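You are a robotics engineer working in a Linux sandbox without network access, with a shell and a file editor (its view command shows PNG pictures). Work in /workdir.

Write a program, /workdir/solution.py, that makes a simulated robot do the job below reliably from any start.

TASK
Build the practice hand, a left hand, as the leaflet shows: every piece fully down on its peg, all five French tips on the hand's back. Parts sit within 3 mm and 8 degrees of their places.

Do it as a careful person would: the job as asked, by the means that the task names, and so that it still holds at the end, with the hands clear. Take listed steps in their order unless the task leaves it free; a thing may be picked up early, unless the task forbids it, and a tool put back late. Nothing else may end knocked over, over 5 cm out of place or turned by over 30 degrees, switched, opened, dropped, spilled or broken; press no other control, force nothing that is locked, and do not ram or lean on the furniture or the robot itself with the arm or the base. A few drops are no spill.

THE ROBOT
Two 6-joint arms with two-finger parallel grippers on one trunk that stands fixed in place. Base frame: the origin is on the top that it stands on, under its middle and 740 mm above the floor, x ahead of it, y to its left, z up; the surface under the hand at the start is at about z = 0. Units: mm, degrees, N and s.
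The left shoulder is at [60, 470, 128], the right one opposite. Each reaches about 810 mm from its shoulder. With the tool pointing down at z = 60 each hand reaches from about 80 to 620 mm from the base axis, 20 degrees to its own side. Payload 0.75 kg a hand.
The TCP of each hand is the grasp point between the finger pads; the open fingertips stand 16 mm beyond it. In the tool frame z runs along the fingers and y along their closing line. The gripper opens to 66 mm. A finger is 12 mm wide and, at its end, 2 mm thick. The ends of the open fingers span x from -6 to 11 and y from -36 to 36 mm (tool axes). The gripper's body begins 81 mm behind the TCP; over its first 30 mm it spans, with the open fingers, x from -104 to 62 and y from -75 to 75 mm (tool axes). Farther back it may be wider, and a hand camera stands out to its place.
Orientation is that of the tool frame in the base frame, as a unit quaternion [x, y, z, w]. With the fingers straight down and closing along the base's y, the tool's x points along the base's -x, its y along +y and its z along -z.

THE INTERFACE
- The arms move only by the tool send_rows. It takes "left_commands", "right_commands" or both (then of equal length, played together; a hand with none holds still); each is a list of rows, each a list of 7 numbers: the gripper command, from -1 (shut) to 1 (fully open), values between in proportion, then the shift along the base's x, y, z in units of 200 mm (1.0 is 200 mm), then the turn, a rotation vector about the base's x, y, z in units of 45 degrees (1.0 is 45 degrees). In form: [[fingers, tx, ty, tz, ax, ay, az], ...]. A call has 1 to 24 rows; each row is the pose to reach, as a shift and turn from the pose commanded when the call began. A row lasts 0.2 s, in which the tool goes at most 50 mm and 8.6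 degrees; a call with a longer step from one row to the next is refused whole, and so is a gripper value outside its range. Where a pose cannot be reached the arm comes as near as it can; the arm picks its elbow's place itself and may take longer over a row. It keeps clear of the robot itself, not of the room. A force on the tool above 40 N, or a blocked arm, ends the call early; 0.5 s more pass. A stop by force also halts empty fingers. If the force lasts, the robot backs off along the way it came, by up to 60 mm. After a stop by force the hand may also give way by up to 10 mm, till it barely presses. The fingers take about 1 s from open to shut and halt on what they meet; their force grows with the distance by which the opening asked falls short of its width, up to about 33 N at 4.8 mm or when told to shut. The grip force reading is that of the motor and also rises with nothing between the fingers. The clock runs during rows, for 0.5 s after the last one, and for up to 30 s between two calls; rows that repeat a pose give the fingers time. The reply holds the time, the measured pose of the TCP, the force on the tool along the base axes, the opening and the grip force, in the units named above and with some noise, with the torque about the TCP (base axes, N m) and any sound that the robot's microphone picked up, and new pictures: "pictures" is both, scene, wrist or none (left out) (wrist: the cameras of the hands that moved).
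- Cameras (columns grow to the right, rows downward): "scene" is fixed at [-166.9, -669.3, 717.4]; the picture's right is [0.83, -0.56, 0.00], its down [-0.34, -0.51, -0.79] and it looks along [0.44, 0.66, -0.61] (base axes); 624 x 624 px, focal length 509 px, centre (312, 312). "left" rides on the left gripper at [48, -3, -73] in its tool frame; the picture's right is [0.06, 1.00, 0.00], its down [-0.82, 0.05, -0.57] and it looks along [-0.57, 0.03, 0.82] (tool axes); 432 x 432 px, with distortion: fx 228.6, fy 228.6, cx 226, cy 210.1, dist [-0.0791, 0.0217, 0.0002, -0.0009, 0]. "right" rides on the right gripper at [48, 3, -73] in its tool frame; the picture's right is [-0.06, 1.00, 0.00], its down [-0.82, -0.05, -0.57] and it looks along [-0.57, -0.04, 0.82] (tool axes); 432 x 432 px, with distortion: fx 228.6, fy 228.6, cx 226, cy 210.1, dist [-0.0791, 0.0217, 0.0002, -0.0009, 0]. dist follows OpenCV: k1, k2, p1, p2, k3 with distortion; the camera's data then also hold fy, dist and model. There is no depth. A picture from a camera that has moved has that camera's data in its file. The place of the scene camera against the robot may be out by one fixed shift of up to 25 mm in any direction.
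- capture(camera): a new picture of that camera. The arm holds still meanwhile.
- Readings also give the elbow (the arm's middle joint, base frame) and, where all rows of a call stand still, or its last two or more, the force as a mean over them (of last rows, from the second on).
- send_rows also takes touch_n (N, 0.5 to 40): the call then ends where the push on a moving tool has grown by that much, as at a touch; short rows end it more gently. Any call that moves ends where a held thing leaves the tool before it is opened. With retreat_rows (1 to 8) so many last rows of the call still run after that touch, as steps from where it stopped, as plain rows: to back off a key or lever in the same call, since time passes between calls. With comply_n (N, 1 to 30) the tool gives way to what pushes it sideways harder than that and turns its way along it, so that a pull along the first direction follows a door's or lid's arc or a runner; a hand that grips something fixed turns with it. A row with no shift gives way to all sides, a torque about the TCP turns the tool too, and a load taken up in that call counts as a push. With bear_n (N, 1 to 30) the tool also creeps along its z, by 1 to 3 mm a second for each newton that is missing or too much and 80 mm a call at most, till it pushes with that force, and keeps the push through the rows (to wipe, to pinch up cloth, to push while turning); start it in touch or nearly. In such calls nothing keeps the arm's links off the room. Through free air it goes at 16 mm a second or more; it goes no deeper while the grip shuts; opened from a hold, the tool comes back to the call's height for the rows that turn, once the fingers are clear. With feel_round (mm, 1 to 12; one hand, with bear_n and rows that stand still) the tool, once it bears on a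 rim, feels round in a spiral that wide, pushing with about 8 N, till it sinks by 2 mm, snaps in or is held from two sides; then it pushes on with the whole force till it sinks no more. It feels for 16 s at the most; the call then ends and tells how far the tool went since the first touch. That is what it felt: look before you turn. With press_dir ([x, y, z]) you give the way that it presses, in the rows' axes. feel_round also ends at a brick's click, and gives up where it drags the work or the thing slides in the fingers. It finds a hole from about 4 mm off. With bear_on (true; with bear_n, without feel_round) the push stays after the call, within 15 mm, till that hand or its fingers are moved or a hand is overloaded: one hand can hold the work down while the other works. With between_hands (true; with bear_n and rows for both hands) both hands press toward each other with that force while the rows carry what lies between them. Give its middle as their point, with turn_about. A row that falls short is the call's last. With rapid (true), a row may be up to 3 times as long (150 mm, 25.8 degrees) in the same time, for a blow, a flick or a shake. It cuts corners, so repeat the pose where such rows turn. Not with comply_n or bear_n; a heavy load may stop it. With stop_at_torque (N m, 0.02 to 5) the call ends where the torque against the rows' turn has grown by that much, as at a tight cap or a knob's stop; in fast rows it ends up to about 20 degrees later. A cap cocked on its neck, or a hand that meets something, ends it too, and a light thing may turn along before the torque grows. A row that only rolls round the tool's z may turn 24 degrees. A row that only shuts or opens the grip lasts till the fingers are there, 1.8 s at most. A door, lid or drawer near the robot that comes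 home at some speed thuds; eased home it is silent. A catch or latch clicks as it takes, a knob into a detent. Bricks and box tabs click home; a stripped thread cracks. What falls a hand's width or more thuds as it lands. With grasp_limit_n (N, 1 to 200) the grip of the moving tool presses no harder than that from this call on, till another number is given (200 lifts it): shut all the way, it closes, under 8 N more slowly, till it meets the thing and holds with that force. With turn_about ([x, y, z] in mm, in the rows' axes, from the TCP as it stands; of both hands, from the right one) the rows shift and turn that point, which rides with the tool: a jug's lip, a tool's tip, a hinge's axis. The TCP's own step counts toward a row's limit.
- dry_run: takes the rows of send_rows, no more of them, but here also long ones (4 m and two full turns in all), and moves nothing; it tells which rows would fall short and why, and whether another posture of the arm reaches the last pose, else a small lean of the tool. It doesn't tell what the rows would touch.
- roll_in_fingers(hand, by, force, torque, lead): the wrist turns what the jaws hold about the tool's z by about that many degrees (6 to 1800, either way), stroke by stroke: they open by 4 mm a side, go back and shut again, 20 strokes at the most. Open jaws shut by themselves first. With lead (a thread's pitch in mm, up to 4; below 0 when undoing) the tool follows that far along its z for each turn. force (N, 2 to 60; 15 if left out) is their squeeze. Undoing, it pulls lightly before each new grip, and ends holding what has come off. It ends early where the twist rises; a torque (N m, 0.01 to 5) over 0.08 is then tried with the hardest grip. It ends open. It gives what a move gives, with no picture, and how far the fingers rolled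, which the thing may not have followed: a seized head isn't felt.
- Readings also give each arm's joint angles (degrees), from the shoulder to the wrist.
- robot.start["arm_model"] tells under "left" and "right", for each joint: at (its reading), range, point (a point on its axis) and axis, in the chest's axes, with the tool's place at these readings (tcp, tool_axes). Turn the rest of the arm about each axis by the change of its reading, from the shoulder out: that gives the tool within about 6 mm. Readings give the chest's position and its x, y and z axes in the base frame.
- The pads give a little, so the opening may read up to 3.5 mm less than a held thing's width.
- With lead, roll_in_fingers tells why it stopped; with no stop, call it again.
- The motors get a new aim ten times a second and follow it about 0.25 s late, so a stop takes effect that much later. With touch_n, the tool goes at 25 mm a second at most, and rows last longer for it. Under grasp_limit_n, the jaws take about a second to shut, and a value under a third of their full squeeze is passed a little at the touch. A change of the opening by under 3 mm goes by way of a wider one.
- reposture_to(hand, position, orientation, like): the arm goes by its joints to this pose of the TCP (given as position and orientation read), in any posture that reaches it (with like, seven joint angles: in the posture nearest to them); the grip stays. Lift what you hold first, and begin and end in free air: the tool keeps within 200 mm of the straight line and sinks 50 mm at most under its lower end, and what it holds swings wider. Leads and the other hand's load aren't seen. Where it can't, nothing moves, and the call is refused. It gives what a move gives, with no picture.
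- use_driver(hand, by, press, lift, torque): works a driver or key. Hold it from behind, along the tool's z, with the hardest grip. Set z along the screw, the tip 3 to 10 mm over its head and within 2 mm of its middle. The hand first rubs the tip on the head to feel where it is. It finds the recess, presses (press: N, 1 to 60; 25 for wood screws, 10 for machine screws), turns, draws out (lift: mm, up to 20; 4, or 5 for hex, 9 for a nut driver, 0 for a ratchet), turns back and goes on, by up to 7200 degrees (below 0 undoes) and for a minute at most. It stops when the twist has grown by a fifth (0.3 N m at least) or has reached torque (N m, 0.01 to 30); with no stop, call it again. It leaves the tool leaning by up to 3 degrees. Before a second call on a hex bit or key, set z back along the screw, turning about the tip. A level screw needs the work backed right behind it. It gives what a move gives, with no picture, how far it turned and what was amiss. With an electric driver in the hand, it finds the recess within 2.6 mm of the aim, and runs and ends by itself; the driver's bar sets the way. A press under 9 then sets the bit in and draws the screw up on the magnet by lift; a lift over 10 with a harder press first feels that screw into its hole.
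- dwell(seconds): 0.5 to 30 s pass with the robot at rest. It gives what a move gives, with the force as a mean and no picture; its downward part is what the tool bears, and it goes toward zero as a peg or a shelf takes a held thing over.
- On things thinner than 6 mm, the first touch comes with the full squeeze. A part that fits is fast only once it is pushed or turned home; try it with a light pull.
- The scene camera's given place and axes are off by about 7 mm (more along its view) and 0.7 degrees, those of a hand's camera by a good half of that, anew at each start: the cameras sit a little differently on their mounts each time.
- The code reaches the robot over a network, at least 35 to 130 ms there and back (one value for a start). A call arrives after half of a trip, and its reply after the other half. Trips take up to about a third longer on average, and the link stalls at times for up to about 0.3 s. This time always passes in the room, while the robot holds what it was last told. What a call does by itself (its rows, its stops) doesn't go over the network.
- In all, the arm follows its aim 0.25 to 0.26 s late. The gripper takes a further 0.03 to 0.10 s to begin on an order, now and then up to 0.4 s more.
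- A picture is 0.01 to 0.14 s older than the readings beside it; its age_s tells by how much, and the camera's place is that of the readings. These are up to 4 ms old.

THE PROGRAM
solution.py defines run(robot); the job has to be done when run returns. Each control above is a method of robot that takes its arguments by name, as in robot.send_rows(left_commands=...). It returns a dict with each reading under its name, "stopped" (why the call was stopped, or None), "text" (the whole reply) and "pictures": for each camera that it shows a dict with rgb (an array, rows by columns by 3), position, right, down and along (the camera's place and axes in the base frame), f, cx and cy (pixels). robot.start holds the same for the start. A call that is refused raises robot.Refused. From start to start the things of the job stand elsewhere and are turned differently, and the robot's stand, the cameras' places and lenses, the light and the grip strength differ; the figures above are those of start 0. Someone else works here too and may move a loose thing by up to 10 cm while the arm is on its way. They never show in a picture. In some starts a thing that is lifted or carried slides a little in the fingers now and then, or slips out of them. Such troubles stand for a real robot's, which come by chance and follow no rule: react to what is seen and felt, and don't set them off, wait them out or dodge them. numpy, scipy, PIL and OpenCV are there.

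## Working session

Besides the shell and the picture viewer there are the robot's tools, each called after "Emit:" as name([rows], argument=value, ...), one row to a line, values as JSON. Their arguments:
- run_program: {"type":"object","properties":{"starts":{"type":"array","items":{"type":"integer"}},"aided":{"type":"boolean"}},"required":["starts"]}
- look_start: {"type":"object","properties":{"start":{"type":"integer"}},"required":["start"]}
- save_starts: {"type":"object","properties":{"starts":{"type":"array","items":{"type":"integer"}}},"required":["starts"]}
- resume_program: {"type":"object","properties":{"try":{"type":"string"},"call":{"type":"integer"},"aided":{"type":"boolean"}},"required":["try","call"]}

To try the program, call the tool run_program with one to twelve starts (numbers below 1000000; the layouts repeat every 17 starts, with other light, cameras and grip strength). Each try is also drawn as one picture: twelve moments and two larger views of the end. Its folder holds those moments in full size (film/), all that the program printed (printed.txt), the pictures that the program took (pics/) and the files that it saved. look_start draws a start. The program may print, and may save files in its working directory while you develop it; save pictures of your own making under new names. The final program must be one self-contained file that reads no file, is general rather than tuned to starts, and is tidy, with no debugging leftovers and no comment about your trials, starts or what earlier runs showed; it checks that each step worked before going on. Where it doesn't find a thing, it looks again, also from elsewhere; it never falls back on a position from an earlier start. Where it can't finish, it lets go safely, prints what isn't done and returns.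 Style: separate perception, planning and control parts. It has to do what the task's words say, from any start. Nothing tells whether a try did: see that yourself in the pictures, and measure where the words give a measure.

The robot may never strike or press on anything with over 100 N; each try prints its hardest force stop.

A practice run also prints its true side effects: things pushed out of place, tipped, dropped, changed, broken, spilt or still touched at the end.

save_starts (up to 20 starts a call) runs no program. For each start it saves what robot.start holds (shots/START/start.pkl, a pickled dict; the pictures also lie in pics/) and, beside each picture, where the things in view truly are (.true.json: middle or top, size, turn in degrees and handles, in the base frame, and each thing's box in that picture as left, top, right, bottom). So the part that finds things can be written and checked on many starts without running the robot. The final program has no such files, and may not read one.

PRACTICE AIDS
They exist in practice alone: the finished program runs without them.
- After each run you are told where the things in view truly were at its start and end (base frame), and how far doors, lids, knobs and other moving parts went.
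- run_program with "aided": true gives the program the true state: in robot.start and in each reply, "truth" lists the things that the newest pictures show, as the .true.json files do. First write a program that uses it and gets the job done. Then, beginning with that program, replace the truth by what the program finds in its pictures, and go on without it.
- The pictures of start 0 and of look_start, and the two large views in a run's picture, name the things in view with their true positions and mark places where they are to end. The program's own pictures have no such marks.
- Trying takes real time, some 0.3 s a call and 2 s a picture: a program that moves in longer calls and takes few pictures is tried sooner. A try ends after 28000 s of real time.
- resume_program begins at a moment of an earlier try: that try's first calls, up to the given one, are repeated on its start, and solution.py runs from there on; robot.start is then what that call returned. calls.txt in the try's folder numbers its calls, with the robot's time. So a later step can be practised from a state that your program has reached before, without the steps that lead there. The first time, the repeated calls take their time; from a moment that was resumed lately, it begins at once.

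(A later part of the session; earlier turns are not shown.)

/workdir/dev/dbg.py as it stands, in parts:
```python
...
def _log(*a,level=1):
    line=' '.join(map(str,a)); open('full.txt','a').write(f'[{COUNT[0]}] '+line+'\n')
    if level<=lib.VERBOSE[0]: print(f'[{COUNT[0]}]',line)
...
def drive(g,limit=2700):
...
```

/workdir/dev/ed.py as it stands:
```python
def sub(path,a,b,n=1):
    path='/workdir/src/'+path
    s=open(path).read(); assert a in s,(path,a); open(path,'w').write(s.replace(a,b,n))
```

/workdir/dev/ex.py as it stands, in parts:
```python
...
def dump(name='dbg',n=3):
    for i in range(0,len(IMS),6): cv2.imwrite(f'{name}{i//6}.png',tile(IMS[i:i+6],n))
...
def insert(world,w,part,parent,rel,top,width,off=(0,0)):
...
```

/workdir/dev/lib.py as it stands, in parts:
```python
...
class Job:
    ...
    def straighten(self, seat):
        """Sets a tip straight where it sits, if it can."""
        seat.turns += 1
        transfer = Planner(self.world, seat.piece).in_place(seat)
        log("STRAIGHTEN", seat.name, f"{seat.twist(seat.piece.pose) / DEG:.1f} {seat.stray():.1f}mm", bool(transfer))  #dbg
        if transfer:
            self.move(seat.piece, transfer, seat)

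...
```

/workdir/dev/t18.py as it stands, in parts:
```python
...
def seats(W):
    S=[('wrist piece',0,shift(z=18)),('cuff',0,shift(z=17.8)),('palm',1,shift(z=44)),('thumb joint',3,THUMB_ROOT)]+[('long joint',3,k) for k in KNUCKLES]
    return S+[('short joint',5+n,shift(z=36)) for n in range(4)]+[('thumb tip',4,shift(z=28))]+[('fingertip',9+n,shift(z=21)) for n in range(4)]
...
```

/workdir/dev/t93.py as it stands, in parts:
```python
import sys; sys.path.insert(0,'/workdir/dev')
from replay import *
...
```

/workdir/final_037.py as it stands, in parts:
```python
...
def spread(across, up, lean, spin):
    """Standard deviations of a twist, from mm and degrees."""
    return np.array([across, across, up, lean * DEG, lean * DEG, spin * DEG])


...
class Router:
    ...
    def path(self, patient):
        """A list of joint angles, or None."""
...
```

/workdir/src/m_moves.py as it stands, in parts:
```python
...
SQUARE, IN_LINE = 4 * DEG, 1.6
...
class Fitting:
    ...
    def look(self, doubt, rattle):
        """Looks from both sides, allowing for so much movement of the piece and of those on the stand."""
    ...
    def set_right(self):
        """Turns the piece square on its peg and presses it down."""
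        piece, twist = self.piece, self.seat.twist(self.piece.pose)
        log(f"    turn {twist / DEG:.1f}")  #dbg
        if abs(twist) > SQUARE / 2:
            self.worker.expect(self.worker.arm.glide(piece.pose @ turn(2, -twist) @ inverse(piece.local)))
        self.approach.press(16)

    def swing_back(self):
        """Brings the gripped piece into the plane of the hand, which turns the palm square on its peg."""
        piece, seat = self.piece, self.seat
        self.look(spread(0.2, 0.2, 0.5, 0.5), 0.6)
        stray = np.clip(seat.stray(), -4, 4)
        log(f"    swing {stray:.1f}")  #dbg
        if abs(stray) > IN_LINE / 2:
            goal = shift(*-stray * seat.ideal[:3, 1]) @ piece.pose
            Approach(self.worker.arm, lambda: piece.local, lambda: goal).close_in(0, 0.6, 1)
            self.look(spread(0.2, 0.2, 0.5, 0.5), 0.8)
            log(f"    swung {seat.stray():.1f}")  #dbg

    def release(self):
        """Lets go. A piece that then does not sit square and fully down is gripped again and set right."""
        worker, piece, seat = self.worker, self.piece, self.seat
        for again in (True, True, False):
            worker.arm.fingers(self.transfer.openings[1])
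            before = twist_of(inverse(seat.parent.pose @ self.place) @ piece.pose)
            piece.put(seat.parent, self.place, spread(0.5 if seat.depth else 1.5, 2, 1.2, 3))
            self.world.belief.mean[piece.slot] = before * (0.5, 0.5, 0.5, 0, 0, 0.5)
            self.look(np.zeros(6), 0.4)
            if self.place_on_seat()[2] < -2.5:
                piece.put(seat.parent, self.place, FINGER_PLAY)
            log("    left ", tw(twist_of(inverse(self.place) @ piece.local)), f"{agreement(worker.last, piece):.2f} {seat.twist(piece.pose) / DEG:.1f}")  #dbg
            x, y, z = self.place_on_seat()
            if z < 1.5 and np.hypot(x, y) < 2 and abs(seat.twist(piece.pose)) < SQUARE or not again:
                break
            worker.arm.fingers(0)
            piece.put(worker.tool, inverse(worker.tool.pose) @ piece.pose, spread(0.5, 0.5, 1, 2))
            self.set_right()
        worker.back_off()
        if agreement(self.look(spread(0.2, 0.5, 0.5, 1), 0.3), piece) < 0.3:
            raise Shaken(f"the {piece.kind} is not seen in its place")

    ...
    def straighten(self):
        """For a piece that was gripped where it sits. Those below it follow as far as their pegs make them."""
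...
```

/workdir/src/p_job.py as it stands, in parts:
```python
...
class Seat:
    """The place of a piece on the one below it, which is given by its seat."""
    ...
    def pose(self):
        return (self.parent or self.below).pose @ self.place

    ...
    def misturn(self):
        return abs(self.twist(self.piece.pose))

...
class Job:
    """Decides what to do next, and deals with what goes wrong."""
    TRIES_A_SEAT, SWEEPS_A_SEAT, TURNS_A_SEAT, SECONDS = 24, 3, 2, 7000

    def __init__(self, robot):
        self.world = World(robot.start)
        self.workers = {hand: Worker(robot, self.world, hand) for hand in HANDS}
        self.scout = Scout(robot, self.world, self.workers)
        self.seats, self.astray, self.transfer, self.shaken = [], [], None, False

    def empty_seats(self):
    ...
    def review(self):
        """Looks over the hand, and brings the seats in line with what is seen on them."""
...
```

Emit:
run_program(starts=[250,251,252,253,254,255,257,259], aided=true)

```text
start 250: the program ran to its end; ended at 1847 s after 1113 calls; force stops 0; side effects: none; picture: runs/038_start250/film.png
truly, at the start (base frame, mm): wrist piece middle [269.0, -142.0, 37.0], turned -113.0 degrees; gold cuff middle [36.0, -237.0, 9.0], turned -69.0 degrees; palm piece middle [342.0, -287.0, 56.0], turned -123.0 degrees; long finger joint middle [389.0, 317.0, 24.0], turned 164.0 degrees; short finger joint middle [145.0, 348.0, 16.0], turned -12.0 degrees; fingertip middle [133.0, 58.0, 22.0], turned -180.0 degrees; long finger joint middle [190.0, 100.0, 30.0], turned -161.0 degrees; short finger joint middle [187.0, -120.0, 22.0], turned 75.0 degrees; fingertip middle [429.0, 261.0, 16.0], turned 160.0 degrees; long finger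 joint middle [359.0, 85.0, 30.0], turned 0.0 degrees; short finger joint middle [291.0, 353.0, 16.0], turned 130.0 degrees; fingertip middle [134.0, -73.0, 22.0], turned -128.0 degrees; long finger joint middle [370.0, 387.0, 24.0], turned -165.0 degrees; short finger joint middle [69.0, 212.0, 22.0], turned -57.0 degrees; fingertip middle [176.0, 186.0, 22.0], turned 34.0 degrees; thumb joint middle [183.0, -59.0, 26.0], turned -140.0 degrees
truly, at the end (base frame, mm): wrist piece middle [275.0, -10.0, 55.0], turned -90.0 degrees; gold cuff middle [275.0, -8.0, 30.0], turned -93.0 degrees; palm piece middle [275.0, -20.0, 118.0], turned -91.0 degrees; long finger joint middle [275.0, -21.0, 179.0], turned -88.0 degrees; short finger joint middle [274.0, -49.0, 203.0], turned 88.0 degrees; fingertip middle [275.0, 6.0, 224.0], turned -88.0 degrees; long finger joint middle [274.0, -46.0, 174.0], turned -91.0 degrees; short finger joint middle [275.0, 5.0, 204.0], turned 92.0 degrees; fingertip middle [276.0, 39.0, 213.0], turned -93.0 degrees; long finger joint middle [276.0, 29.0, 165.0], turned -91.0 degrees; short finger joint middle [275.0, -21.0, 208.0], turned -90.0 degrees; fingertip middle [275.0, -22.0, 228.0], turned -91.0 degrees; long finger joint middle [275.0, 4.0, 175.0], turned 91.0 degrees; short finger joint middle [277.0, 35.0, 193.0], turned -91.0 degrees; fingertip middle [274.0, -52.0, 223.0], turned -91.0 degrees; thumb joint middle [274.0, -73.0, 130.0], turned 90.0 degrees
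wrist piece: the wrist piece is no longer there
ring finger's short joint: the short joint does not go on
The practice hand is built.
cpu 199

start 251: the program ran to its end; ended at 1995 s after 1146 calls; force stops 0; side effects: none; picture: runs/038_start251/film.png
truly, at the start (base frame, mm): wrist piece middle [305.0, -124.0, 37.0], turned 95.0 degrees; gold cuff middle [171.0, -262.0, 12.0], turned 68.0 degrees; palm piece middle [405.0, -294.0, 56.0], turned 105.0 degrees; long finger joint middle [226.0, 213.0, 30.0], turned -134.0 degrees; short finger joint middle [270.0, 365.0, 16.0], turned -151.0 degrees; fingertip middle [384.0, 148.0, 22.0], turned -114.0 degrees; long finger joint middle [457.0, 270.0, 30.0], turned 40.0 degrees; short finger joint middle [408.0, 81.0, 22.0], turned -118.0 degrees; fingertip middle [92.0, 311.0, 16.0], turned -153.0 degrees; long finger joint middle [203.0, 269.0, 30.0], turned -138.0 degrees; short finger joint middle [236.0, 4.0, 22.0], turned -78.0 degrees; fingertip middle [217.0, -123.0, 22.0], turned 155.0 degrees; long finger joint middle [199.0, 95.0, 30.0], turned -109.0 degrees; short finger joint middle [193.0, 51.0, 22.0], turned -170.0 degrees; fingertip middle [481.0, 370.0, 16.0], turned -80.0 degrees; thumb joint middle [131.0, 122.0, 11.0], turned -90.0 degrees
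truly, at the end (base frame, mm): wrist piece middle [375.0, -9.0, 55.0], turned 90.0 degrees; gold cuff middle [376.0, -10.0, 30.0], turned -90.0 degrees; palm piece middle [375.0, -19.0, 118.0], turned -90.0 degrees; long finger joint middle [375.0, -20.0, 179.0], turned 90.0 degrees; short finger joint middle [375.0, -49.0, 203.0], turned -91.0 degrees; fingertip middle [375.0, 7.0, 224.0], turned -89.0 degrees; long finger joint middle [375.0, 29.0, 165.0], turned -90.0 degrees; short finger joint middle [375.0, 35.0, 193.0], turned -90.0 degrees; fingertip middle [375.0, -22.0, 228.0], turned -90.0 degrees; long finger joint middle [376.0, -45.0, 174.0], turned 89.0 degrees; short finger joint middle [376.0, -21.0, 208.0], turned -90.0 degrees; fingertip middle [375.0, 39.0, 213.0], turned -90.0 degrees; long finger joint middle [375.0, 4.0, 175.0], turned -88.0 degrees; short finger joint middle [375.0, 6.0, 204.0], turned 91.0 degrees; fingertip middle [375.0, -52.0, 223.0], turned -91.0 degrees; thumb joint middle [376.0, -72.0, 130.0], turned -91.0 degrees
index finger's short joint: the short joint is no longer there
The practice hand is built.
cpu 181

start 252: the program ran to its end; ended at 2161 s after 1241 calls; force stops 0; side effects: none; picture: runs/038_start252/film.png
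truly, at the start (base frame, mm): wrist piece middle [279.0, -150.0, 37.0], turned -11.0 degrees; gold cuff middle [106.0, -297.0, 12.0], turned 99.0 degrees; palm piece middle [311.0, -323.0, 56.0], turned -171.0 degrees; long finger joint middle [145.0, 40.0, 30.0], turned -3.0 degrees; fingertip middle [155.0, 336.0, 8.0], turned -180.0 degrees; long finger joint middle [274.0, 165.0, 30.0], turned 43.0 degrees; short finger joint middle [191.0, 167.0, 22.0], turned 102.0 degrees; fingertip middle [363.0, -19.0, 22.0], turned 27.0 degrees; long finger joint middle [268.0, 388.0, 24.0], turned -180.0 degrees; short finger joint middle [357.0, 279.0, 22.0], turned 43.0 degrees; fingertip middle [214.0, 320.0, 22.0], turned -19.0 degrees; long finger joint middle [200.0, 278.0, 30.0], turned -90.0 degrees; short finger joint middle [30.0, -108.0, 8.0], turned -94.0 degrees; fingertip middle [109.0, 25.0, 22.0], turned -54.0 degrees; thumb joint middle [101.0, 133.0, 26.0], turned 123.0 degrees; thumb tip middle [174.0, -281.0, 24.0], turned 127.0 degrees
truly, at the end (base frame, mm): wrist piece middle [275.0, -10.0, 55.0], turned 90.0 degrees; gold cuff middle [275.0, -9.0, 30.0], turned 90.0 degrees; palm piece middle [275.0, -19.0, 118.0], turned -90.0 degrees; long finger joint middle [275.0, 4.0, 175.0], turned -90.0 degrees; short finger joint middle [276.0, -49.0, 203.0], turned 89.0 degrees; fingertip middle [275.0, -52.0, 223.0], turned -91.0 degrees; long finger joint middle [275.0, -21.0, 179.0], turned -90.0 degrees; short finger joint middle [275.0, 5.0, 204.0], turned 91.0 degrees; fingertip middle [275.0, -22.0, 228.0], turned -89.0 degrees; long finger joint middle [275.0, 29.0, 165.0], turned 90.0 degrees; short finger joint middle [275.0, 35.0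, 193.0], turned -90.0 degrees; fingertip middle [275.0, 39.0, 213.0], turned -90.0 degrees; long finger joint middle [275.0, -45.0, 174.0], turned 89.0 degrees; short finger joint middle [275.0, -21.0, 208.0], turned -89.0 degrees; fingertip middle [275.0, 6.0, 224.0], turned -88.0 degrees; thumb joint middle [275.0, -73.0, 130.0], turned -89.0 degrees
The practice hand is built.
cpu 214

start 253: the program ran to its end; ended at 1727 s after 973 calls; force stops 0; side effects: none; picture: runs/038_start253/film.png
truly, at the start (base frame, mm): wrist piece middle [158.0, -7.0, 37.0], turned 176.0 degrees; gold cuff middle [208.0, -130.0, 12.0], turned -100.0 degrees; palm piece middle [320.0, -165.0, 56.0], turned -90.0 degrees; long finger joint middle [313.0, 180.0, 30.0], turned -89.0 degrees; short finger joint middle [350.0, 337.0, 22.0], turned -45.0 degrees; fingertip middle [334.0, 454.0, 16.0], turned 82.0 degrees; long finger joint middle [354.0, 281.0, 30.0], turned -117.0 degrees; short finger joint middle [138.0, 111.0, 22.0], turned 56.0 degrees; fingertip middle [110.0, 227.0, 22.0], turned -80.0 degrees; long finger joint middle [91.0, 343.0, 30.0], turned 83.0 degrees; short finger joint middle [288.0, 422.0, 16.0], turned -156.0 degrees; fingertip middle [98.0, -122.0, 22.0], turned -119.0 degrees; long finger joint middle [189.0, 250.0, 30.0], turned 63.0 degrees; short finger joint middle [212.0, -60.0, 22.0], turned 142.0 degrees; fingertip middle [387.0, 416.0, 16.0], turned 15.0 degrees; thumb joint middle [85.0, -264.0, 26.0], turned 84.0 degrees
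truly, at the end (base frame, mm): wrist piece middle [275.0, 40.0, 55.0], turned 90.0 degrees; gold cuff middle [276.0, 40.0, 30.0], turned -92.0 degrees; palm piece middle [275.0, 31.0, 118.0], turned -90.0 degrees; long finger joint middle [275.0, 29.0, 179.0], turned -90.0 degrees; short finger joint middle [275.0, 1.0, 203.0], turned 91.0 degrees; fingertip middle [274.0, 89.0, 213.0], turned -88.0 degrees; long finger joint middle [275.0, 54.0, 175.0], turned -87.0 degrees; short finger joint middle [275.0, 85.0, 193.0], turned 92.0 degrees; fingertip middle [274.0, 28.0, 228.0], turned -89.0 degrees; long finger joint middle [275.0, 79.0, 165.0], turned 90.0 degrees; short finger joint middle [275.0, 28.0, 208.0], turned -89.0 degrees; fingertip middle [275.0, -2.0, 223.0], turned -90.0 degrees; long finger joint middle [275.0, 5.0, 174.0], turned -89.0 degrees; short finger joint middle [275.0, 55.0, 204.0], turned 92.0 degrees; fingertip middle [275.0, 56.0, 224.0], turned -88.0 degrees; thumb joint middle [275.0, -23.0, 130.0], turned 90.0 degrees
middle finger's short joint: the short joint is no longer there
The practice hand is built.
cpu 174

start 254: the program ran to its end; ended at 2044 s after 1121 calls; force stops 0; side effects: none; picture: runs/038_start254/film.png
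truly, at the start (base frame, mm): wrist piece middle [291.0, -137.0, 37.0], turned -11.0 degrees; gold cuff middle [153.0, -246.0, 11.0], turned -138.0 degrees; palm piece middle [420.0, -215.0, 56.0], turned -90.0 degrees; long finger joint middle [174.0, 192.0, 30.0], turned -79.0 degrees; short finger joint middle [202.0, 20.0, 22.0], turned 142.0 degrees; fingertip middle [351.0, 397.0, 16.0], turned -148.0 degrees; long finger joint middle [310.0, 214.0, 30.0], turned -89.0 degrees; short finger joint middle [370.0, 156.0, 22.0], turned -135.0 degrees; fingertip middle [280.0, 284.0, 22.0], turned -123.0 degrees; long finger joint middle [389.0, 267.0, 30.0], turned -132.0 degrees; short finger joint middle [348.0, 301.0, 22.0], turned -59.0 degrees; fingertip middle [259.0, 55.0, 22.0], turned -178.0 degrees; long finger joint middle [413.0, 178.0, 30.0], turned 88.0 degrees; short finger joint middle [310.0, -217.0, 22.0], turned -12.0 degrees; fingertip middle [378.0, -211.0, 22.0], turned -175.0 degrees; thumb joint middle [163.0, -130.0, 26.0], turned 175.0 degrees
truly, at the end (base frame, mm): wrist piece middle [375.0, -9.0, 55.0], turned 90.0 degrees; gold cuff middle [374.0, -10.0, 30.0], turned 92.0 degrees; palm piece middle [375.0, -19.0, 118.0], turned -90.0 degrees; long finger joint middle [375.0, 4.0, 175.0], turned -90.0 degrees; short finger joint middle [375.0, 5.0, 204.0], turned -90.0 degrees; fingertip middle [375.0, -52.0, 223.0], turned -91.0 degrees; long finger joint middle [375.0, -20.0, 179.0], turned 90.0 degrees; short finger joint middle [376.0, 35.0, 193.0], turned 90.0 degrees; fingertip middle [374.0, 6.0, 224.0], turned -90.0 degrees; long finger joint middle [375.0, -45.0, 174.0], turned -91.0 degrees; short finger joint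 middle [375.0, -21.0, 208.0], turned 89.0 degrees; fingertip middle [375.0, -22.0, 228.0], turned -91.0 degrees; long finger joint middle [375.0, 30.0, 165.0], turned 90.0 degrees; short finger joint middle [375.0, -49.0, 203.0], turned 89.0 degrees; fingertip middle [375.0, 39.0, 213.0], turned -90.0 degrees; thumb joint middle [375.0, -73.0, 130.0], turned -90.0 degrees
cuff: the cuff is no longer there
cuff: the right arm fell short
index finger's long joint: the long joint sits badly in the jaws
thumb tip: the thumb tip is no longer there
The practice hand is built.
cpu 171

start 255: the program ran to its end; ended at 2369 s after 1261 calls; force stops 0; side effects: none; picture: runs/038_start255/film.png
truly, at the start (base frame, mm): wrist piece middle [278.0, -154.0, 37.0], turned 104.0 degrees; gold cuff middle [110.0, -168.0, 12.0], turned 102.0 degrees; palm piece middle [438.0, -290.0, 14.0], turned -91.0 degrees; long finger joint middle [133.0, 217.0, 30.0], turned -114.0 degrees; short finger joint middle [103.0, 144.0, 22.0], turned -138.0 degrees; fingertip middle [129.0, 0.0, 22.0], turned -22.0 degrees; long finger joint middle [277.0, 123.0, 30.0], turned 0.0 degrees; short finger joint middle [77.0, 274.0, 22.0], turned -171.0 degrees; fingertip middle [136.0, -73.0, 22.0], turned -47.0 degrees; long finger joint middle [204.0, 371.0, 24.0], turned -155.0 degrees; short finger joint middle [64.0, 118.0, 22.0], turned 24.0 degrees; fingertip middle [251.0, 392.0, 16.0], turned 44.0 degrees; long finger joint middle [298.0, 344.0, 9.0], turned -1.0 degrees; short finger joint middle [36.0, 170.0, 16.0], turned -162.0 degrees; fingertip middle [188.0, -46.0, 22.0], turned 23.0 degrees; thumb joint middle [176.0, 21.0, 26.0], turned -127.0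 degrees
truly, at the end (base frame, mm): wrist piece middle [275.0, -10.0, 55.0], turned 90.0 degrees; gold cuff middle [275.0, -9.0, 30.0], turned 90.0 degrees; palm piece middle [275.0, -19.0, 118.0], turned -90.0 degrees; long finger joint middle [275.0, 4.0, 175.0], turned 90.0 degrees; short finger joint middle [275.0, 6.0, 204.0], turned -90.0 degrees; fingertip middle [274.0, 7.0, 224.0], turned -90.0 degrees; long finger joint middle [275.0, 29.0, 165.0], turned -90.0 degrees; short finger joint middle [274.0, -21.0, 208.0], turned 91.0 degrees; fingertip middle [274.0, -21.0, 228.0], turned -90.0 degrees; long finger joint middle [275.0, -20.0, 179.0], turned -88.0 degrees; short finger joint middle [275.0, 35.0, 193.0], turned -89.0 degrees; fingertip middle [275.0, -52.0, 223.0], turned -90.0 degrees; long finger joint middle [275.0, -45.0, 174.0], turned -88.0 degrees; short finger joint middle [275.0, -49.0, 203.0], turned 90.0 degrees; fingertip middle [274.0, 39.0, 213.0], turned -89.0 degrees; thumb joint middle [275.0, -73.0, 130.0], turned 90.0 degrees
palm: the right arm was stopped: stopped in row 14 (right hand): the held thing left the tool; the commanded pose is now the measured one
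palm: the palm is no longer there
middle finger's short joint: the short joint is no longer there
The practice hand is built.
cpu 218

start 257: the program ran to its end; ended at 2114 s after 1234 calls; force stops 0; side effects: none; picture: runs/038_start257/film.png
truly, at the start (base frame, mm): wrist piece middle [335.0, -95.0, 37.0], turned -90.0 degrees; gold cuff middle [283.0, -229.0, 12.0], turned -112.0 degrees; palm piece middle [408.0, -188.0, 56.0], turned -38.0 degrees; long finger joint middle [270.0, 407.0, 24.0], turned 43.0 degrees; short finger joint middle [251.0, 43.0, 22.0], turned -63.0 degrees; fingertip middle [463.0, 235.0, 22.0], turned 82.0 degrees; long finger joint middle [444.0, 182.0, 30.0], turned -159.0 degrees; short finger joint middle [406.0, 352.0, 22.0], turned 158.0 degrees; fingertip middle [177.0, 358.0, 22.0], turned -82.0 degrees; long finger joint middle [199.0, 166.0, 30.0], turned 163.0 degrees; short finger joint middle [454.0, 398.0, 16.0], turned 83.0 degrees; fingertip middle [422.0, 140.0, 22.0], turned -166.0 degrees; long finger joint middle [367.0, 305.0, 30.0], turned 161.0 degrees; short finger joint middle [170.0, 229.0, 22.0], turned 64.0 degrees; fingertip middle [405.0, -72.0, 22.0], turned -180.0 degrees; thumb joint middle [174.0, -111.0, 26.0], turned -175.0 degrees
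truly, at the end (base frame, mm): wrist piece middle [375.0, 41.0, 55.0], turned -90.0 degrees; gold cuff middle [375.0, 41.0, 30.0], turned 90.0 degrees; palm piece middle [375.0, 31.0, 118.0], turned -90.0 degrees; long finger joint middle [375.0, 5.0, 174.0], turned 90.0 degrees; short finger joint middle [375.0, 29.0, 208.0], turned 91.0 degrees; fingertip middle [375.0, 89.0, 213.0], turned -91.0 degrees; long finger joint middle [375.0, 80.0, 165.0], turned 90.0 degrees; short finger joint middle [375.0, 1.0, 203.0], turned -91.0 degrees; fingertip middle [375.0, 29.0, 228.0], turned -89.0 degrees; long finger joint middle [375.0, 54.0, 175.0], turned 88.0 degrees; short finger joint middle [375.0, 85.0, 193.0], turned -90.0 degrees; fingertip middle [374.0, 57.0, 224.0], turned -91.0 degrees; long finger joint middle [375.0, 30.0, 180.0], turned -89.0 degrees; short finger joint middle [375.0, 56.0, 204.0], turned -91.0 degrees; fingertip middle [375.0, -1.0, 223.0], turned -92.0 degrees; thumb joint middle [375.0, -22.0, 130.0], turned -90.0 degrees
The practice hand is built.
cpu 188

start 259: the program ran to its end; ended at 2133 s after 1216 calls; force stops 0; side effects: none; picture: runs/038_start259/film.png
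truly, at the start (base frame, mm): wrist piece middle [262.0, -62.0, 37.0], turned 35.0 degrees; gold cuff middle [163.0, -215.0, 12.0], turned -173.0 degrees; palm piece middle [326.0, -195.0, 56.0], turned 98.0 degrees; long finger joint middle [209.0, 355.0, 24.0], turned -85.0 degrees; short finger joint middle [208.0, 285.0, 22.0], turned -110.0 degrees; fingertip middle [382.0, 104.0, 22.0], turned 49.0 degrees; long finger joint middle [465.0, -119.0, 30.0], turned 41.0 degrees; short finger joint middle [403.0, 270.0, 22.0], turned 172.0 degrees; fingertip middle [279.0, 304.0, 22.0], turned 151.0 degrees; long finger joint middle [189.0, -81.0, 30.0], turned 30.0 degrees; short finger joint middle [204.0, 63.0, 22.0], turned 161.0 degrees; fingertip middle [276.0, -144.0, 22.0], turned 27.0 degrees; long finger joint middle [365.0, 277.0, 30.0], turned 0.0 degrees; short finger joint middle [400.0, 381.0, 16.0], turned 160.0 degrees; fingertip middle [452.0, 215.0, 22.0], turned -68.0 degrees; thumb joint middle [280.0, 57.0, 26.0], turned 74.0 degrees
truly, at the end (base frame, mm): wrist piece middle [375.0, -9.0, 55.0], turned 89.0 degrees; gold cuff middle [374.0, -8.0, 30.0], turned 90.0 degrees; palm piece middle [375.0, -19.0, 118.0], turned -91.0 degrees; long finger joint middle [375.0, -45.0, 174.0], turned 89.0 degrees; short finger joint middle [375.0, -48.0, 203.0], turned 89.0 degrees; fingertip middle [375.0, 39.0, 213.0], turned -91.0 degrees; long finger joint middle [375.0, 30.0, 165.0], turned -91.0 degrees; short finger joint middle [375.0, 6.0, 204.0], turned -91.0 degrees; fingertip middle [375.0, -21.0, 228.0], turned -91.0 degrees; long finger joint middle [375.0, -20.0, 180.0], turned -91.0 degrees; short finger joint middle [375.0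, 35.0, 193.0], turned 89.0 degrees; fingertip middle [374.0, -51.0, 223.0], turned -91.0 degrees; long finger joint middle [375.0, 4.0, 175.0], turned 89.0 degrees; short finger joint middle [375.0, -21.0, 208.0], turned -91.0 degrees; fingertip middle [375.0, 7.0, 224.0], turned -91.0 degrees; thumb joint middle [374.0, -72.0, 130.0], turned -91.0 degrees
The practice hand is built.
cpu 202
```

```bash
cd /workdir; for r in runs/038_*; do echo == ${r: -3}; grep -E "STRAY|STRAIGHTEN|ONPURPOSE|swung|TRUE|BUG" $r/full.txt | sed -E 's/^\[[0-9]+\] +//; s/fingert [^ ]+ //g; s/thumb j [^ ]+ //; s/ tip \[.*//; s/ tip None//; s/STRAIGHTEN/S/; s/STRAY ([^ ]+).*/bel \1/; s/ True//' | tr '\n' '|' | cut -c1-700; echo; done; grep -h "TRUE" runs/038_start250/full.txt | tail -1
```

```text
== 250
bel 0.6|TRUE palm pi 1.0/0|ONPURPOSE -3.3|S thumb tip -0.3 3.9mm|swung 1.5|bel -1.5|TRUE palm pi 0.0/-1|

== 251
bel 0.9|TRUE palm pi 1.0/1|ONPURPOSE -3.3|S thumb tip -0.8 4.2mm|swung 1.4|bel -3.6|TRUE palm pi 0.0/-2|S thumb tip -1.4 -3.6mm|swung 0.6|bel 0.2|TRUE palm pi 0.0/0|

== 252
bel 1.2|TRUE palm pi 0.0/1|ONPURPOSE 3.3|S thumb tip 0.9 -2.1mm|swung -0.3|bel 2.4|TRUE palm pi 0.0/2|S thumb tip 1.7 2.4mm|swung -0.2|bel -0.4|TRUE palm pi 0.0/0|

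== 253
bel -0.2|TRUE palm pi 0.0/0|ONPURPOSE 3.3|S thumb tip 0.1 -3.5mm|swung -0.1|bel 2.4|TRUE palm pi 0.0/2|S thumb tip 2.4 2.4mm|swung 0.2|bel -0.3|TRUE palm pi 0.0/0|

== 254
bel 1.7|TRUE palm pi 0.0/2|S thumb tip 2.2 1.7mm|swung 0.5|bel -3.1|TRUE palm pi 0.0/-2|S thumb tip -1.3 -3.1mm|swung 0.1|bel -0.7|TRUE palm pi 0.0/0|ONPURPOSE -3.3|S thumb tip -0.1 2.6mm|bel 0.4|TRUE palm pi 0.0/0|

== 255
bel 0.8|TRUE palm pi 0.0/1|S little fingertip -4.6 -0.3mm|bel 1.2|TRUE palm pi 0.0/1|ONPURPOSE -3.3|S thumb tip -0.5 4.5mm|swung 1.3|bel -1.8|TRUE palm pi 0.0/-1|S thumb tip -1.7 -1.8mm|swung 0.2|bel -0.3|TRUE palm pi 0.0/0|

== 257
bel 1.7|TRUE palm pi 0.0/2|S ring fingertip -4.8 -0.2mm|bel 1.8|TRUE palm pi 0.0/2|S thumb tip 1.3 1.8mm|swung 0.1|bel -1.8|TRUE palm pi 0.0/-1|S thumb tip 1.0 -1.8mm|bel -0.7|TRUE palm pi 0.0/0|ONPURPOSE 3.3|S thumb tip 1.1 -4.0mm|swung 0.2|bel 2.8|TRUE palm pi 0.0/2|S thumb tip 1.9 2.8mm|swung -0.0|bel -3.7|TRUE palm pi -1.0/-3|S thumb tip -3.6 -3.7mm|swung -0.3|bel -0.4|TRUE palm pi 0.0/0|

== 259
bel 3.0|TRUE palm pi 1.0/3|S thumb tip 1.9 3.0mm|swung 1.3|bel -2.0|TRUE palm pi 0.0/-2|S thumb tip -0.7 -2.0mm|bel -1.1|TRUE palm pi 0.0/0|ONPURPOSE -3.3|S thumb tip -0.2 2.2mm|swung 1.1|bel -3.0|TRUE palm pi 0.0/-2|S thumb tip -1.3 -3.0mm|swung -0.3|bel -1.0|TRUE palm pi 0.0/-1|

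[229] TRUE thumb j -1.0/0 fingert -1.0/-1 fingert 0.0/-1 palm pi 0.0/-1 fingert 0.0/2 fingert 1.0/-3 tip None
```

```bash
cd /workdir && show(){ awk -v pat="$2" '$0~"STRAIGHTEN "pat{f=1} f{print} f&&/STRAY/{exit}' runs/038_start$1/full.txt | grep -v -E "INCH|REVIEW|TWIST|helper|  seen [0-9]" | sed -E 's/^\[[0-9]+\] +//; s/ +/ /g' | cut -c1-75 | tr '\n' '|'; echo; echo; }; show 254 "thumb tip 2.2"; show 257 "thumb tip 1.9"; show 259 "thumb tip 1.9"; show 253 "thumb tip 2.4"; grep -h "^\[.*TRUE" runs/038_*/full.txt | grep -c "thumb t"
```

```text
STRAIGHTEN thumb tip 2.2 1.7mm True|MOVE thumb tip thumb tip [375. -83. 150.] True right 1.1 seat|-1.79 -1.36 25.6|-2.23 0.87 9.3|-0.67 -0.09 5.8|-0.33 0.11 1.1|-0.09 -0.13 12.1|-0.64 0.75 9.2|0.04 0.69 2.1|0.22 0.68 0.8|grasp 0.2 0.7 0.8 -0.2 -0.6 -0.0|width 17.8 of 19.7|seen 0.5 0.2 -0.4 -0.7 -0.7 0.2 0.84|turn 2.6|seen 0.3 0.6 -0.1 -0.3 -0.5 -2.2 0.77|swing 3.6|0.03 3.64 0.1|0.16 3.64 0.0|0.88 2.67 0.3|1.92 1.80 0.2|2.36 1.24 0.2|2.35 0.60 0.2|0.18 0.39 0.3|seen -0.0 -0.3 0.0 -1.8 -0.8 -0.2 0.84|swung 0.5|seen -2.8 -3.0 -1.2 0.1 0.2 0.1 0.69|left -2.8 -3.0 -1.2 0.1 0.2 0.1 0.27 2.0|turn 2.0|seen -0.1 -0.3 -1.4 0.2 0.2 -1.2 0.85|left -0.1 -0.3 -1.4 0.2 0.2 -1.2 0.41 -1.2|seen -0.3 -0.4 -0.8 0.6 -0.9 -1.3 0.88|STRAY -3.1 2.4 0.2 -0.6 -1.6|

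STRAIGHTEN thumb tip 1.9 2.8mm True|MOVE thumb tip thumb tip [384. -33. 150.] True right 1.1 seat|0.25 0.47 25.3|-1.06 -1.08 9.9|-0.21 0.20 3.9|-0.07 -0.32 14.4|-0.49 -0.98 6.5|-0.08 0.43 3.1|0.69 0.58 0.4|grasp 0.7 0.6 0.4 -0.7 -0.2 0.2|width 17.9 of 19.8|seen 0.7 0.6 -0.5 0.7 -1.0 -0.1 0.68|turn 1.5|seen 0.7 1.1 -0.5 0.5 -0.9 0.2 0.74|swing 3.1|0.06 3.05 0.0|0.10 2.90 0.0|0.14 2.80 0.1|1.46 1.50 0.0|1.31 1.20 0.1|0.89 0.80 -0.0|0.93 0.07 0.2|-0.45 0.61 -0.0|-0.07 0.01 0.0|seen 0.6 0.1 -0.3 -0.9 -1.3 2.2 0.65|swung -0.0|seen -1.6 -2.7 -1.0 -1.7 0.8 3.5 0.79|left -1.6 -2.7 -1.0 -1.7 0.8 3.5 0.52 3.0|turn 3.0|seen -1.0 -0.7 -0.6 0.5 0.3 0.4 0.60|left -1.0 -0.7 -0.6 0.5 0.3 0.4 0.27 -1.6|seen -0.8 -1.0 -0.3 0.7 0.1 -0.2 0.77|STRAY -3.7 2.7 0.8 -0.4 -1.8|

STRAIGHTEN thumb tip 1.9 3.0mm True|MOVE thumb tip thumb tip [375. -83. 150.] True right 1.0 seat|-0.40 0.88 26.1|-1.44 1.63 12.9|0.44 1.80 2.6|0.31 1.68 14.4|-0.64 0.09 6.9|-0.39 0.02 2.2|-0.27 -0.06 1.1|grasp -0.3 -0.1 1.1 -0.7 -0.5 0.4|width 17.7 of 19.7|seen 1.0 -0.4 0.0 -1.2 -0.7 0.6 0.76|turn 2.7|seen -0.2 0.7 -0.1 -0.6 -0.4 -2.1 0.61|swing 4.0|0.03 4.00 0.2|0.16 3.80 0.1|1.46 1.79 0.4|1.95 0.87 0.5|1.72 0.88 0.5|1.45 0.72 0.4|0.73 0.43 0.3|0.12 0.92 0.2|-0.20 1.01 0.4|-0.08 0.28 0.4|seen 0.1 -0.7 0.3 -2.4 -1.2 0.1 0.77|swung 1.3|seen -2.3 -3.9 -1.5 0.0 0.1 0.5 0.56|left -2.3 -3.9 -1.5 0.0 0.1 0.5 0.24 1.6|turn 1.6|seen 0.3 -0.5 -1.3 0.3 0.6 1.3 0.67|left 0.3 -0.5 -1.3 0.3 0.6 1.3 0.28 1.2|seen 0.1 -0.5 -0.9 0.9 0.1 1.6 0.72|STRAY -2.0 1.8 0.5 -0.3 -0.9|

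STRAIGHTEN thumb tip 2.4 2.4mm True|MOVE thumb tip thumb tip [274. -35. 150.] True right 0.9 seat|0.11 -3.21 25.3|-3.01 -0.12 11.8|0.44 -1.02 3.4|0.26 -0.87 15.4|-0.64 0.99 7.5|0.52 -0.11 2.9|0.06 0.18 -0.6|grasp 0.1 0.2 -0.6 -0.2 0.2 -0.1|width 17.9 of 19.8|seen 0.2 -0.4 -0.6 -0.0 0.4 -1.2 0.77|turn 1.5|seen -0.1 -0.2 -0.8 -0.1 0.5 -1.2 0.78|swing 2.4|0.05 2.40 0.1|0.23 2.30 0.1|0.26 2.14 0.2|0.60 1.12 0.2|0.37 0.92 0.2|0.14 0.63 0.2|-0.18 0.42 0.3|seen -0.1 -0.6 -0.5 -0.9 -0.1 0.0 0.77|swung 0.2|seen -0.7 -1.8 -0.6 -1.0 0.4 1.1 0.75|left -0.7 -1.8 -0.6 -1.0 0.4 1.1 0.56 1.8|seen -0.7 -1.7 -0.4 -0.6 0.2 1.6 0.73|STRAY -0.3 -0.4 -0.2 -0.6 -0.1|

0
```

```bash
cd /workdir && python - <<'E'
import sys; sys.path.insert(0,'/workdir/dev')
from ed import sub
sub('m_moves.py','''        piece, seat = self.piece, self.seat
        self.look(spread(0.2, 0.2, 0.5, 0.5), 0.6)
        stray = np.clip(seat.stray(), -4, 4)
''','''        piece, seat = self.piece, self.seat
        stray = np.clip(seat.stray(), -4, 4)
''')
sub('m_moves.py','''        self.look(np.zeros(6), 0.4)
        self.set_right()
        self.swing_back()
''','''        self.look(np.zeros(6), 0.4)
        if self.seat.misturn() / SQUARE > abs(self.seat.stray()) / IN_LINE:
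            self.set_right()
        else:
            self.swing_back()
''')
sub('p_job.py','24, 3, 2, 7000','24, 3, 3, 7000')
E
cat >> dev/dbg.py <<'E'

def thumb_test(cycles=3):
    """practice only: builds up to the thumb tip, then swings it out and back"""
    rng=np.random.default_rng(int(re.findall(r'\d+',os.getcwd())[-1])); todo=[1]*cycles; crooked=Job.crooked_seat; stray=Seat.stray; straighten=Job.straighten; review=Job.review
    Seat.stray=lambda s: stray(s)-getattr(s,'bias',0)
    Job.empty_seats_all=Job.empty_seats
    Job.next_seat=lambda self: next((s for s in self.seats[:4]+self.seats[12:13] if s.piece is None and s.tries<12),None)
    Job.hemmed_in=lambda self: None
    def crooked2(self):
        seat=crooked(self)
        if seat is None and todo and self.seats[12].piece:
            todo.pop(); seat=self.seats[12]; seat.bias=(-1 if stray(seat)>0 else 1)*2.7; seat.turns=-1; _log('ONPURPOSE',seat.bias,level=3)
        return seat
    def straighten2(self,seat):
        pickle.dump((self.scout.robot,self),open(f'str{self.scout.robot.n}.pkl','wb'))
        try: straighten(self,seat)
        finally: seat.bias=0
    def review2(self):
        review(self)
        if not self.seats[12].piece: return
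        X=round((self.world.stand.pose[0,3]-25)/50)*50+25
        _log('TRUE',f"bel {self.seats[12].stray():.1f}",*[f"{t['name'][::6]} {t['centre'][0]-X:.0f}/{(t['yaw']+180)%180-90:.0f}" for t in self.scout.robot.truth or [] if t['name'] in ('thumb tip','thumb joint','palm piece')],level=3)
    Job.crooked_seat=crooked2; Job.straighten=straighten2; Job.review=review2; Job.finish=lambda self: None
E
bash dev/mk.sh; cat > solution.py <<'E'
import sys; sys.path.insert(0,'/workdir/dev')
from dbg import *
thumb_test(3)
drive(globals(),1300)
E
```

```text
(no output)
```

Emit:
run_program(starts=[254,257,259,253], aided=true)

```text
start 254: the program ran to its end; ended at 828 s after 480 calls; force stops 0; side effects: none; picture: runs/039_start254/film.png
truly, at the start (base frame, mm): wrist piece middle [291.0, -137.0, 37.0], turned -11.0 degrees; gold cuff middle [153.0, -246.0, 11.0], turned -138.0 degrees; palm piece middle [420.0, -215.0, 56.0], turned -90.0 degrees; long finger joint middle [174.0, 192.0, 30.0], turned -79.0 degrees; short finger joint middle [202.0, 20.0, 22.0], turned 142.0 degrees; fingertip middle [351.0, 397.0, 16.0], turned -148.0 degrees; long finger joint middle [310.0, 214.0, 30.0], turned -89.0 degrees; short finger joint middle [370.0, 156.0, 22.0], turned -135.0 degrees; fingertip middle [280.0, 284.0, 22.0], turned -123.0 degrees; long finger joint middle [389.0, 267.0, 30.0], turned -132.0 degrees; short finger joint middle [348.0, 301.0, 22.0], turned -59.0 degrees; fingertip middle [259.0, 55.0, 22.0], turned -178.0 degrees; long finger joint middle [413.0, 178.0, 30.0], turned 88.0 degrees; short finger joint middle [310.0, -217.0, 22.0], turned -12.0 degrees; fingertip middle [378.0, -211.0, 22.0], turned -175.0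 degrees; thumb joint middle [163.0, -130.0, 26.0], turned 175.0 degrees
truly, at the end (base frame, mm): wrist piece middle [375.0, -9.0, 55.0], turned 89.0 degrees; gold cuff middle [376.0, -9.0, 30.0], turned 88.0 degrees; palm piece middle [375.0, -19.0, 118.0], turned -91.0 degrees; long finger joint middle [174.0, 192.0, 30.0], turned -79.0 degrees; short finger joint middle [202.0, 20.0, 22.0], turned 142.0 degrees; fingertip middle [351.0, 397.0, 16.0], turned -148.0 degrees; long finger joint middle [310.0, 214.0, 30.0], turned -89.0 degrees; short finger joint middle [370.0, 156.0, 22.0], turned -135.0 degrees; fingertip middle [280.0, 284.0, 22.0], turned -123.0 degrees; long finger joint middle [389.0, 267.0, 30.0], turned -132.0 degrees; short finger joint middle [348.0, 301.0, 22.0], turned -59.0 degrees; fingertip middle [259.0, 55.0, 22.0], turned -178.0 degrees; long finger joint middle [413.0, 178.0, 30.0], turned 88.0 degrees; short finger joint middle [310.0, -217.0, 22.0], turned -12.0 degrees; fingertip middle [378.0, -210.0, 22.0], turned -175.0 degrees; thumb joint middle [374.0, -73.0, 130.0], turned -91.0 degrees
cpu 78

start 257: the program ran to its end; ended at 1345 s after 853 calls; force stops 0; side effects: none; picture: runs/039_start257/film.png
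truly, at the start (base frame, mm): wrist piece middle [335.0, -95.0, 37.0], turned -90.0 degrees; gold cuff middle [283.0, -229.0, 12.0], turned -112.0 degrees; palm piece middle [408.0, -188.0, 56.0], turned -38.0 degrees; long finger joint middle [270.0, 407.0, 24.0], turned 43.0 degrees; short finger joint middle [251.0, 43.0, 22.0], turned -63.0 degrees; fingertip middle [463.0, 235.0, 22.0], turned 82.0 degrees; long finger joint middle [444.0, 182.0, 30.0], turned -159.0 degrees; short finger joint middle [406.0, 352.0, 22.0], turned 158.0 degrees; fingertip middle [177.0, 358.0, 22.0], turned -82.0 degrees; long finger joint middle [199.0, 166.0, 30.0], turned 163.0 degrees; short finger joint middle [454.0, 398.0, 16.0], turned 83.0 degrees; fingertip middle [422.0, 140.0, 22.0], turned -166.0 degrees; long finger joint middle [367.0, 305.0, 30.0], turned 161.0 degrees; short finger joint middle [170.0, 229.0, 22.0], turned 64.0 degrees; fingertip middle [405.0, -72.0, 22.0], turned -180.0 degrees; thumb joint middle [174.0, -111.0, 26.0], turned -175.0 degrees
truly, at the end (base frame, mm): wrist piece middle [375.0, 41.0, 55.0], turned -90.0 degrees; gold cuff middle [376.0, 40.0, 30.0], turned -89.0 degrees; palm piece middle [374.0, 31.0, 118.0], turned -91.0 degrees; long finger joint middle [270.0, 407.0, 24.0], turned 43.0 degrees; short finger joint middle [251.0, 43.0, 22.0], turned -63.0 degrees; fingertip middle [463.0, 235.0, 22.0], turned 82.0 degrees; long finger joint middle [444.0, 182.0, 30.0], turned -159.0 degrees; short finger joint middle [406.0, 352.0, 22.0], turned 158.0 degrees; fingertip middle [177.0, 358.0, 22.0], turned -82.0 degrees; long finger joint middle [199.0, 166.0, 30.0], turned 163.0 degrees; short finger joint middle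 [454.0, 398.0, 16.0], turned 83.0 degrees; fingertip middle [422.0, 140.0, 22.0], turned -166.0 degrees; long finger joint middle [367.0, 305.0, 30.0], turned 161.0 degrees; short finger joint middle [170.0, 229.0, 22.0], turned 64.0 degrees; fingertip middle [405.0, -72.0, 22.0], turned -180.0 degrees; thumb joint middle [374.0, -22.0, 130.0], turned -91.0 degrees
cuff: the cuff does not go on
palm: the palm does not go on
cpu 111

start 259: the program ran to its end; ended at 1040 s after 603 calls; force stops 0; side effects: none; picture: runs/039_start259/film.png
truly, at the start (base frame, mm): wrist piece middle [262.0, -62.0, 37.0], turned 35.0 degrees; gold cuff middle [163.0, -215.0, 12.0], turned -173.0 degrees; palm piece middle [326.0, -195.0, 56.0], turned 98.0 degrees; long finger joint middle [209.0, 355.0, 24.0], turned -85.0 degrees; short finger joint middle [208.0, 285.0, 22.0], turned -110.0 degrees; fingertip middle [382.0, 104.0, 22.0], turned 49.0 degrees; long finger joint middle [465.0, -119.0, 30.0], turned 41.0 degrees; short finger joint middle [403.0, 270.0, 22.0], turned 172.0 degrees; fingertip middle [279.0, 304.0, 22.0], turned 151.0 degrees; long finger joint middle [189.0, -81.0, 30.0], turned 30.0 degrees; short finger joint middle [204.0, 63.0, 22.0], turned 161.0 degrees; fingertip middle [276.0, -144.0, 22.0], turned 27.0 degrees; long finger joint middle [365.0, 277.0, 30.0], turned 0.0 degrees; short finger joint middle [400.0, 381.0, 16.0], turned 160.0 degrees; fingertip middle [452.0, 215.0, 22.0], turned -68.0 degrees; thumb joint middle [280.0, 57.0, 26.0], turned 74.0 degrees
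truly, at the end (base frame, mm): wrist piece middle [375.0, -9.0, 55.0], turned 89.0 degrees; gold cuff middle [376.0, -8.0, 30.0], turned 90.0 degrees; palm piece middle [375.0, -19.0, 118.0], turned -91.0 degrees; long finger joint middle [209.0, 355.0, 24.0], turned -85.0 degrees; short finger joint middle [208.0, 285.0, 22.0], turned -110.0 degrees; fingertip middle [382.0, 104.0, 22.0], turned 49.0 degrees; long finger joint middle [465.0, -119.0, 30.0], turned 41.0 degrees; short finger joint middle [403.0, 270.0, 22.0], turned 172.0 degrees; fingertip middle [279.0, 304.0, 22.0], turned 151.0 degrees; long finger joint middle [189.0, -81.0, 30.0], turned 30.0 degrees; short finger joint middle [204.0, 63.0, 22.0], turned 161.0 degrees; fingertip middle [276.0, -144.0, 22.0], turned 27.0 degrees; long finger joint middle [365.0, 277.0, 30.0], turned 0.0 degrees; short finger joint middle [400.0, 381.0, 16.0], turned 160.0 degrees; fingertip middle [452.0, 215.0, 22.0], turned -68.0 degrees; thumb joint middle [374.0, -72.0, 130.0], turned -91.0 degrees
cpu 96

start 253: the program ran to its end; ended at 936 s after 540 calls; force stops 0; side effects: none; picture: runs/039_start253/film.png
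truly, at the start (base frame, mm): wrist piece middle [158.0, -7.0, 37.0], turned 176.0 degrees; gold cuff middle [208.0, -130.0, 12.0], turned -100.0 degrees; palm piece middle [320.0, -165.0, 56.0], turned -90.0 degrees; long finger joint middle [313.0, 180.0, 30.0], turned -89.0 degrees; short finger joint middle [350.0, 337.0, 22.0], turned -45.0 degrees; fingertip middle [334.0, 454.0, 16.0], turned 82.0 degrees; long finger joint middle [354.0, 281.0, 30.0], turned -117.0 degrees; short finger joint middle [138.0, 111.0, 22.0], turned 56.0 degrees; fingertip middle [110.0, 227.0, 22.0], turned -80.0 degrees; long finger joint middle [91.0, 343.0, 30.0], turned 83.0 degrees; short finger joint middle [288.0, 422.0, 16.0], turned -156.0 degrees; fingertip middle [98.0, -122.0, 22.0], turned -119.0 degrees; long finger joint middle [189.0, 250.0, 30.0], turned 63.0 degrees; short finger joint middle [212.0, -60.0, 22.0], turned 142.0 degrees; fingertip middle [387.0, 416.0, 16.0], turned 15.0 degrees; thumb joint middle [85.0, -264.0, 26.0], turned 84.0 degrees
truly, at the end (base frame, mm): wrist piece middle [275.0, 40.0, 55.0], turned 89.0 degrees; gold cuff middle [275.0, 39.0, 30.0], turned -93.0 degrees; palm piece middle [275.0, 31.0, 118.0], turned -90.0 degrees; long finger joint middle [313.0, 180.0, 30.0], turned -88.0 degrees; short finger joint middle [350.0, 337.0, 22.0], turned -45.0 degrees; fingertip middle [334.0, 454.0, 16.0], turned 82.0 degrees; long finger joint middle [354.0, 281.0, 30.0], turned -117.0 degrees; short finger joint middle [138.0, 111.0, 22.0], turned 57.0 degrees; fingertip middle [110.0, 227.0, 22.0], turned -80.0 degrees; long finger joint middle [91.0, 343.0, 30.0], turned 83.0 degrees; short finger joint middle [288.0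, 422.0, 16.0], turned -156.0 degrees; fingertip middle [98.0, -122.0, 22.0], turned -119.0 degrees; long finger joint middle [189.0, 250.0, 30.0], turned 63.0 degrees; short finger joint middle [212.0, -60.0, 22.0], turned 142.0 degrees; fingertip middle [387.0, 416.0, 16.0], turned 15.0 degrees; thumb joint middle [275.0, -23.0, 130.0], turned 89.0 degrees
cpu 101
```

```bash
cd /workdir; for r in runs/039_*; do echo == ${r: -3}; grep -E "STRAIGHTEN|ONPURPOSE|swung|swing|  turn|TRUE|BUG" $r/full.txt | awk '/TRUE/{f=1} f' | sed -E 's/^\[[0-9]+\] +//; s/STRAIGHTEN thumb tip/S/; s/ True//; s/TRUE //; s/ONPURPOSE/\nP/' | tr '\n' '|' | cut -c1-900; echo; done
```

```text
== 253
bel 1.4 pi 0/1 tj 1/0||P -2.7|S 1.0 4.1mm|swing 4.0|swung 1.0|bel -1.9 pi 0/-1 tj -2/-1|S -1.5 -1.9mm|swing -2.5|swung -0.1|bel -0.8 pi 0/0 tj -1/-2||P 2.7|S -0.4 -3.5mm|swing -4.0|swung 0.5|bel 1.9 pi 0/1 tj 2/0|S 0.2 1.9mm|swing 1.4|swung 0.1|bel 0.2 pi 0/0 tj 0/0||P -2.7|S 0.8 2.9mm|swing 3.5|swung 0.3|bel -2.5 pi 0/-2 tj -2/-2|S -1.1 -2.5mm|swing -3.2|swung 0.4|bel -0.4 pi 0/0 tj 0/-1|

== 254
bel 1.3 pi 0/1 tj 1/0||P -2.7|S 0.8 4.0mm|swing 4.0|swung 1.4|bel -1.2 pi 0/-1 tj -1/-1||P 2.7|S 0.1 -3.9mm|swing -3.5|swung -0.3|bel 1.6 pi 0/1 tj 1/1||P -2.7|S 0.8 4.3mm|swing 4.0|swung 1.1|bel -2.2 pi 0/-2 tj -2/0|S 0.7 -2.2mm|swing -2.4|swung 0.1|bel -1.2 pi 0/-1 tj -1/-1|

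== 257
bel 1.7 pi 0/2 tj 2/2|S 1.8 1.7mm|swing 1.4|swung 0.4|bel -0.4 pi 0/0 tj 0/0||P 2.7|S 0.2 -3.1mm|swing -3.3|swung 0.4|bel 1.6 pi 0/1 tj 2/1||P -2.7|S 1.3 4.3mm|swing 4.0|swung 0.8|bel -2.0 pi 0/-1 tj -2/1|S 1.3 -2.0mm|swing -1.9|swung 0.7|bel 0.5 pi 0/0 tj 0/1||P -2.7|S -0.1 3.2mm|swing 2.6|swung 0.7|bel -2.3 pi 0/-1 tj -2/-1|S -0.2 -2.3mm|swing -2.1|swung -0.6|bel -1.1 pi -1/-1 tj -1/-1|

== 259
bel 1.1 pi 1/1 tj 1/1||P -2.7|S 0.2 3.8mm|swing 3.8|swung 1.1|bel -1.8 pi 0/-1 tj -1/0|S -0.7 -1.8mm|swing -2.3|swung 0.1|bel -1.8 pi 0/-1 tj -2/-1|S -0.9 -1.8mm|swing -1.7|swung -0.4|bel -0.6 pi 0/0 tj 0/0||P 2.7|S 0.2 -3.3mm|swing -3.9|swung 0.5|bel 2.5 pi 0/2 tj 2/1|S 0.7 2.5mm|swing 2.2|swung 0.1|bel 0.0 pi 0/0 tj 0/0||P -2.7|S 0.3 2.7mm|swing 2.1|swung 0.5|turn -1.1|bel -3.1 pi -1/-3 tj -3/-3|S -2.0 -3.1mm|swing -3.0|swung -0.2|bel -1.0 pi 0/-1 tj -1/-1|
```

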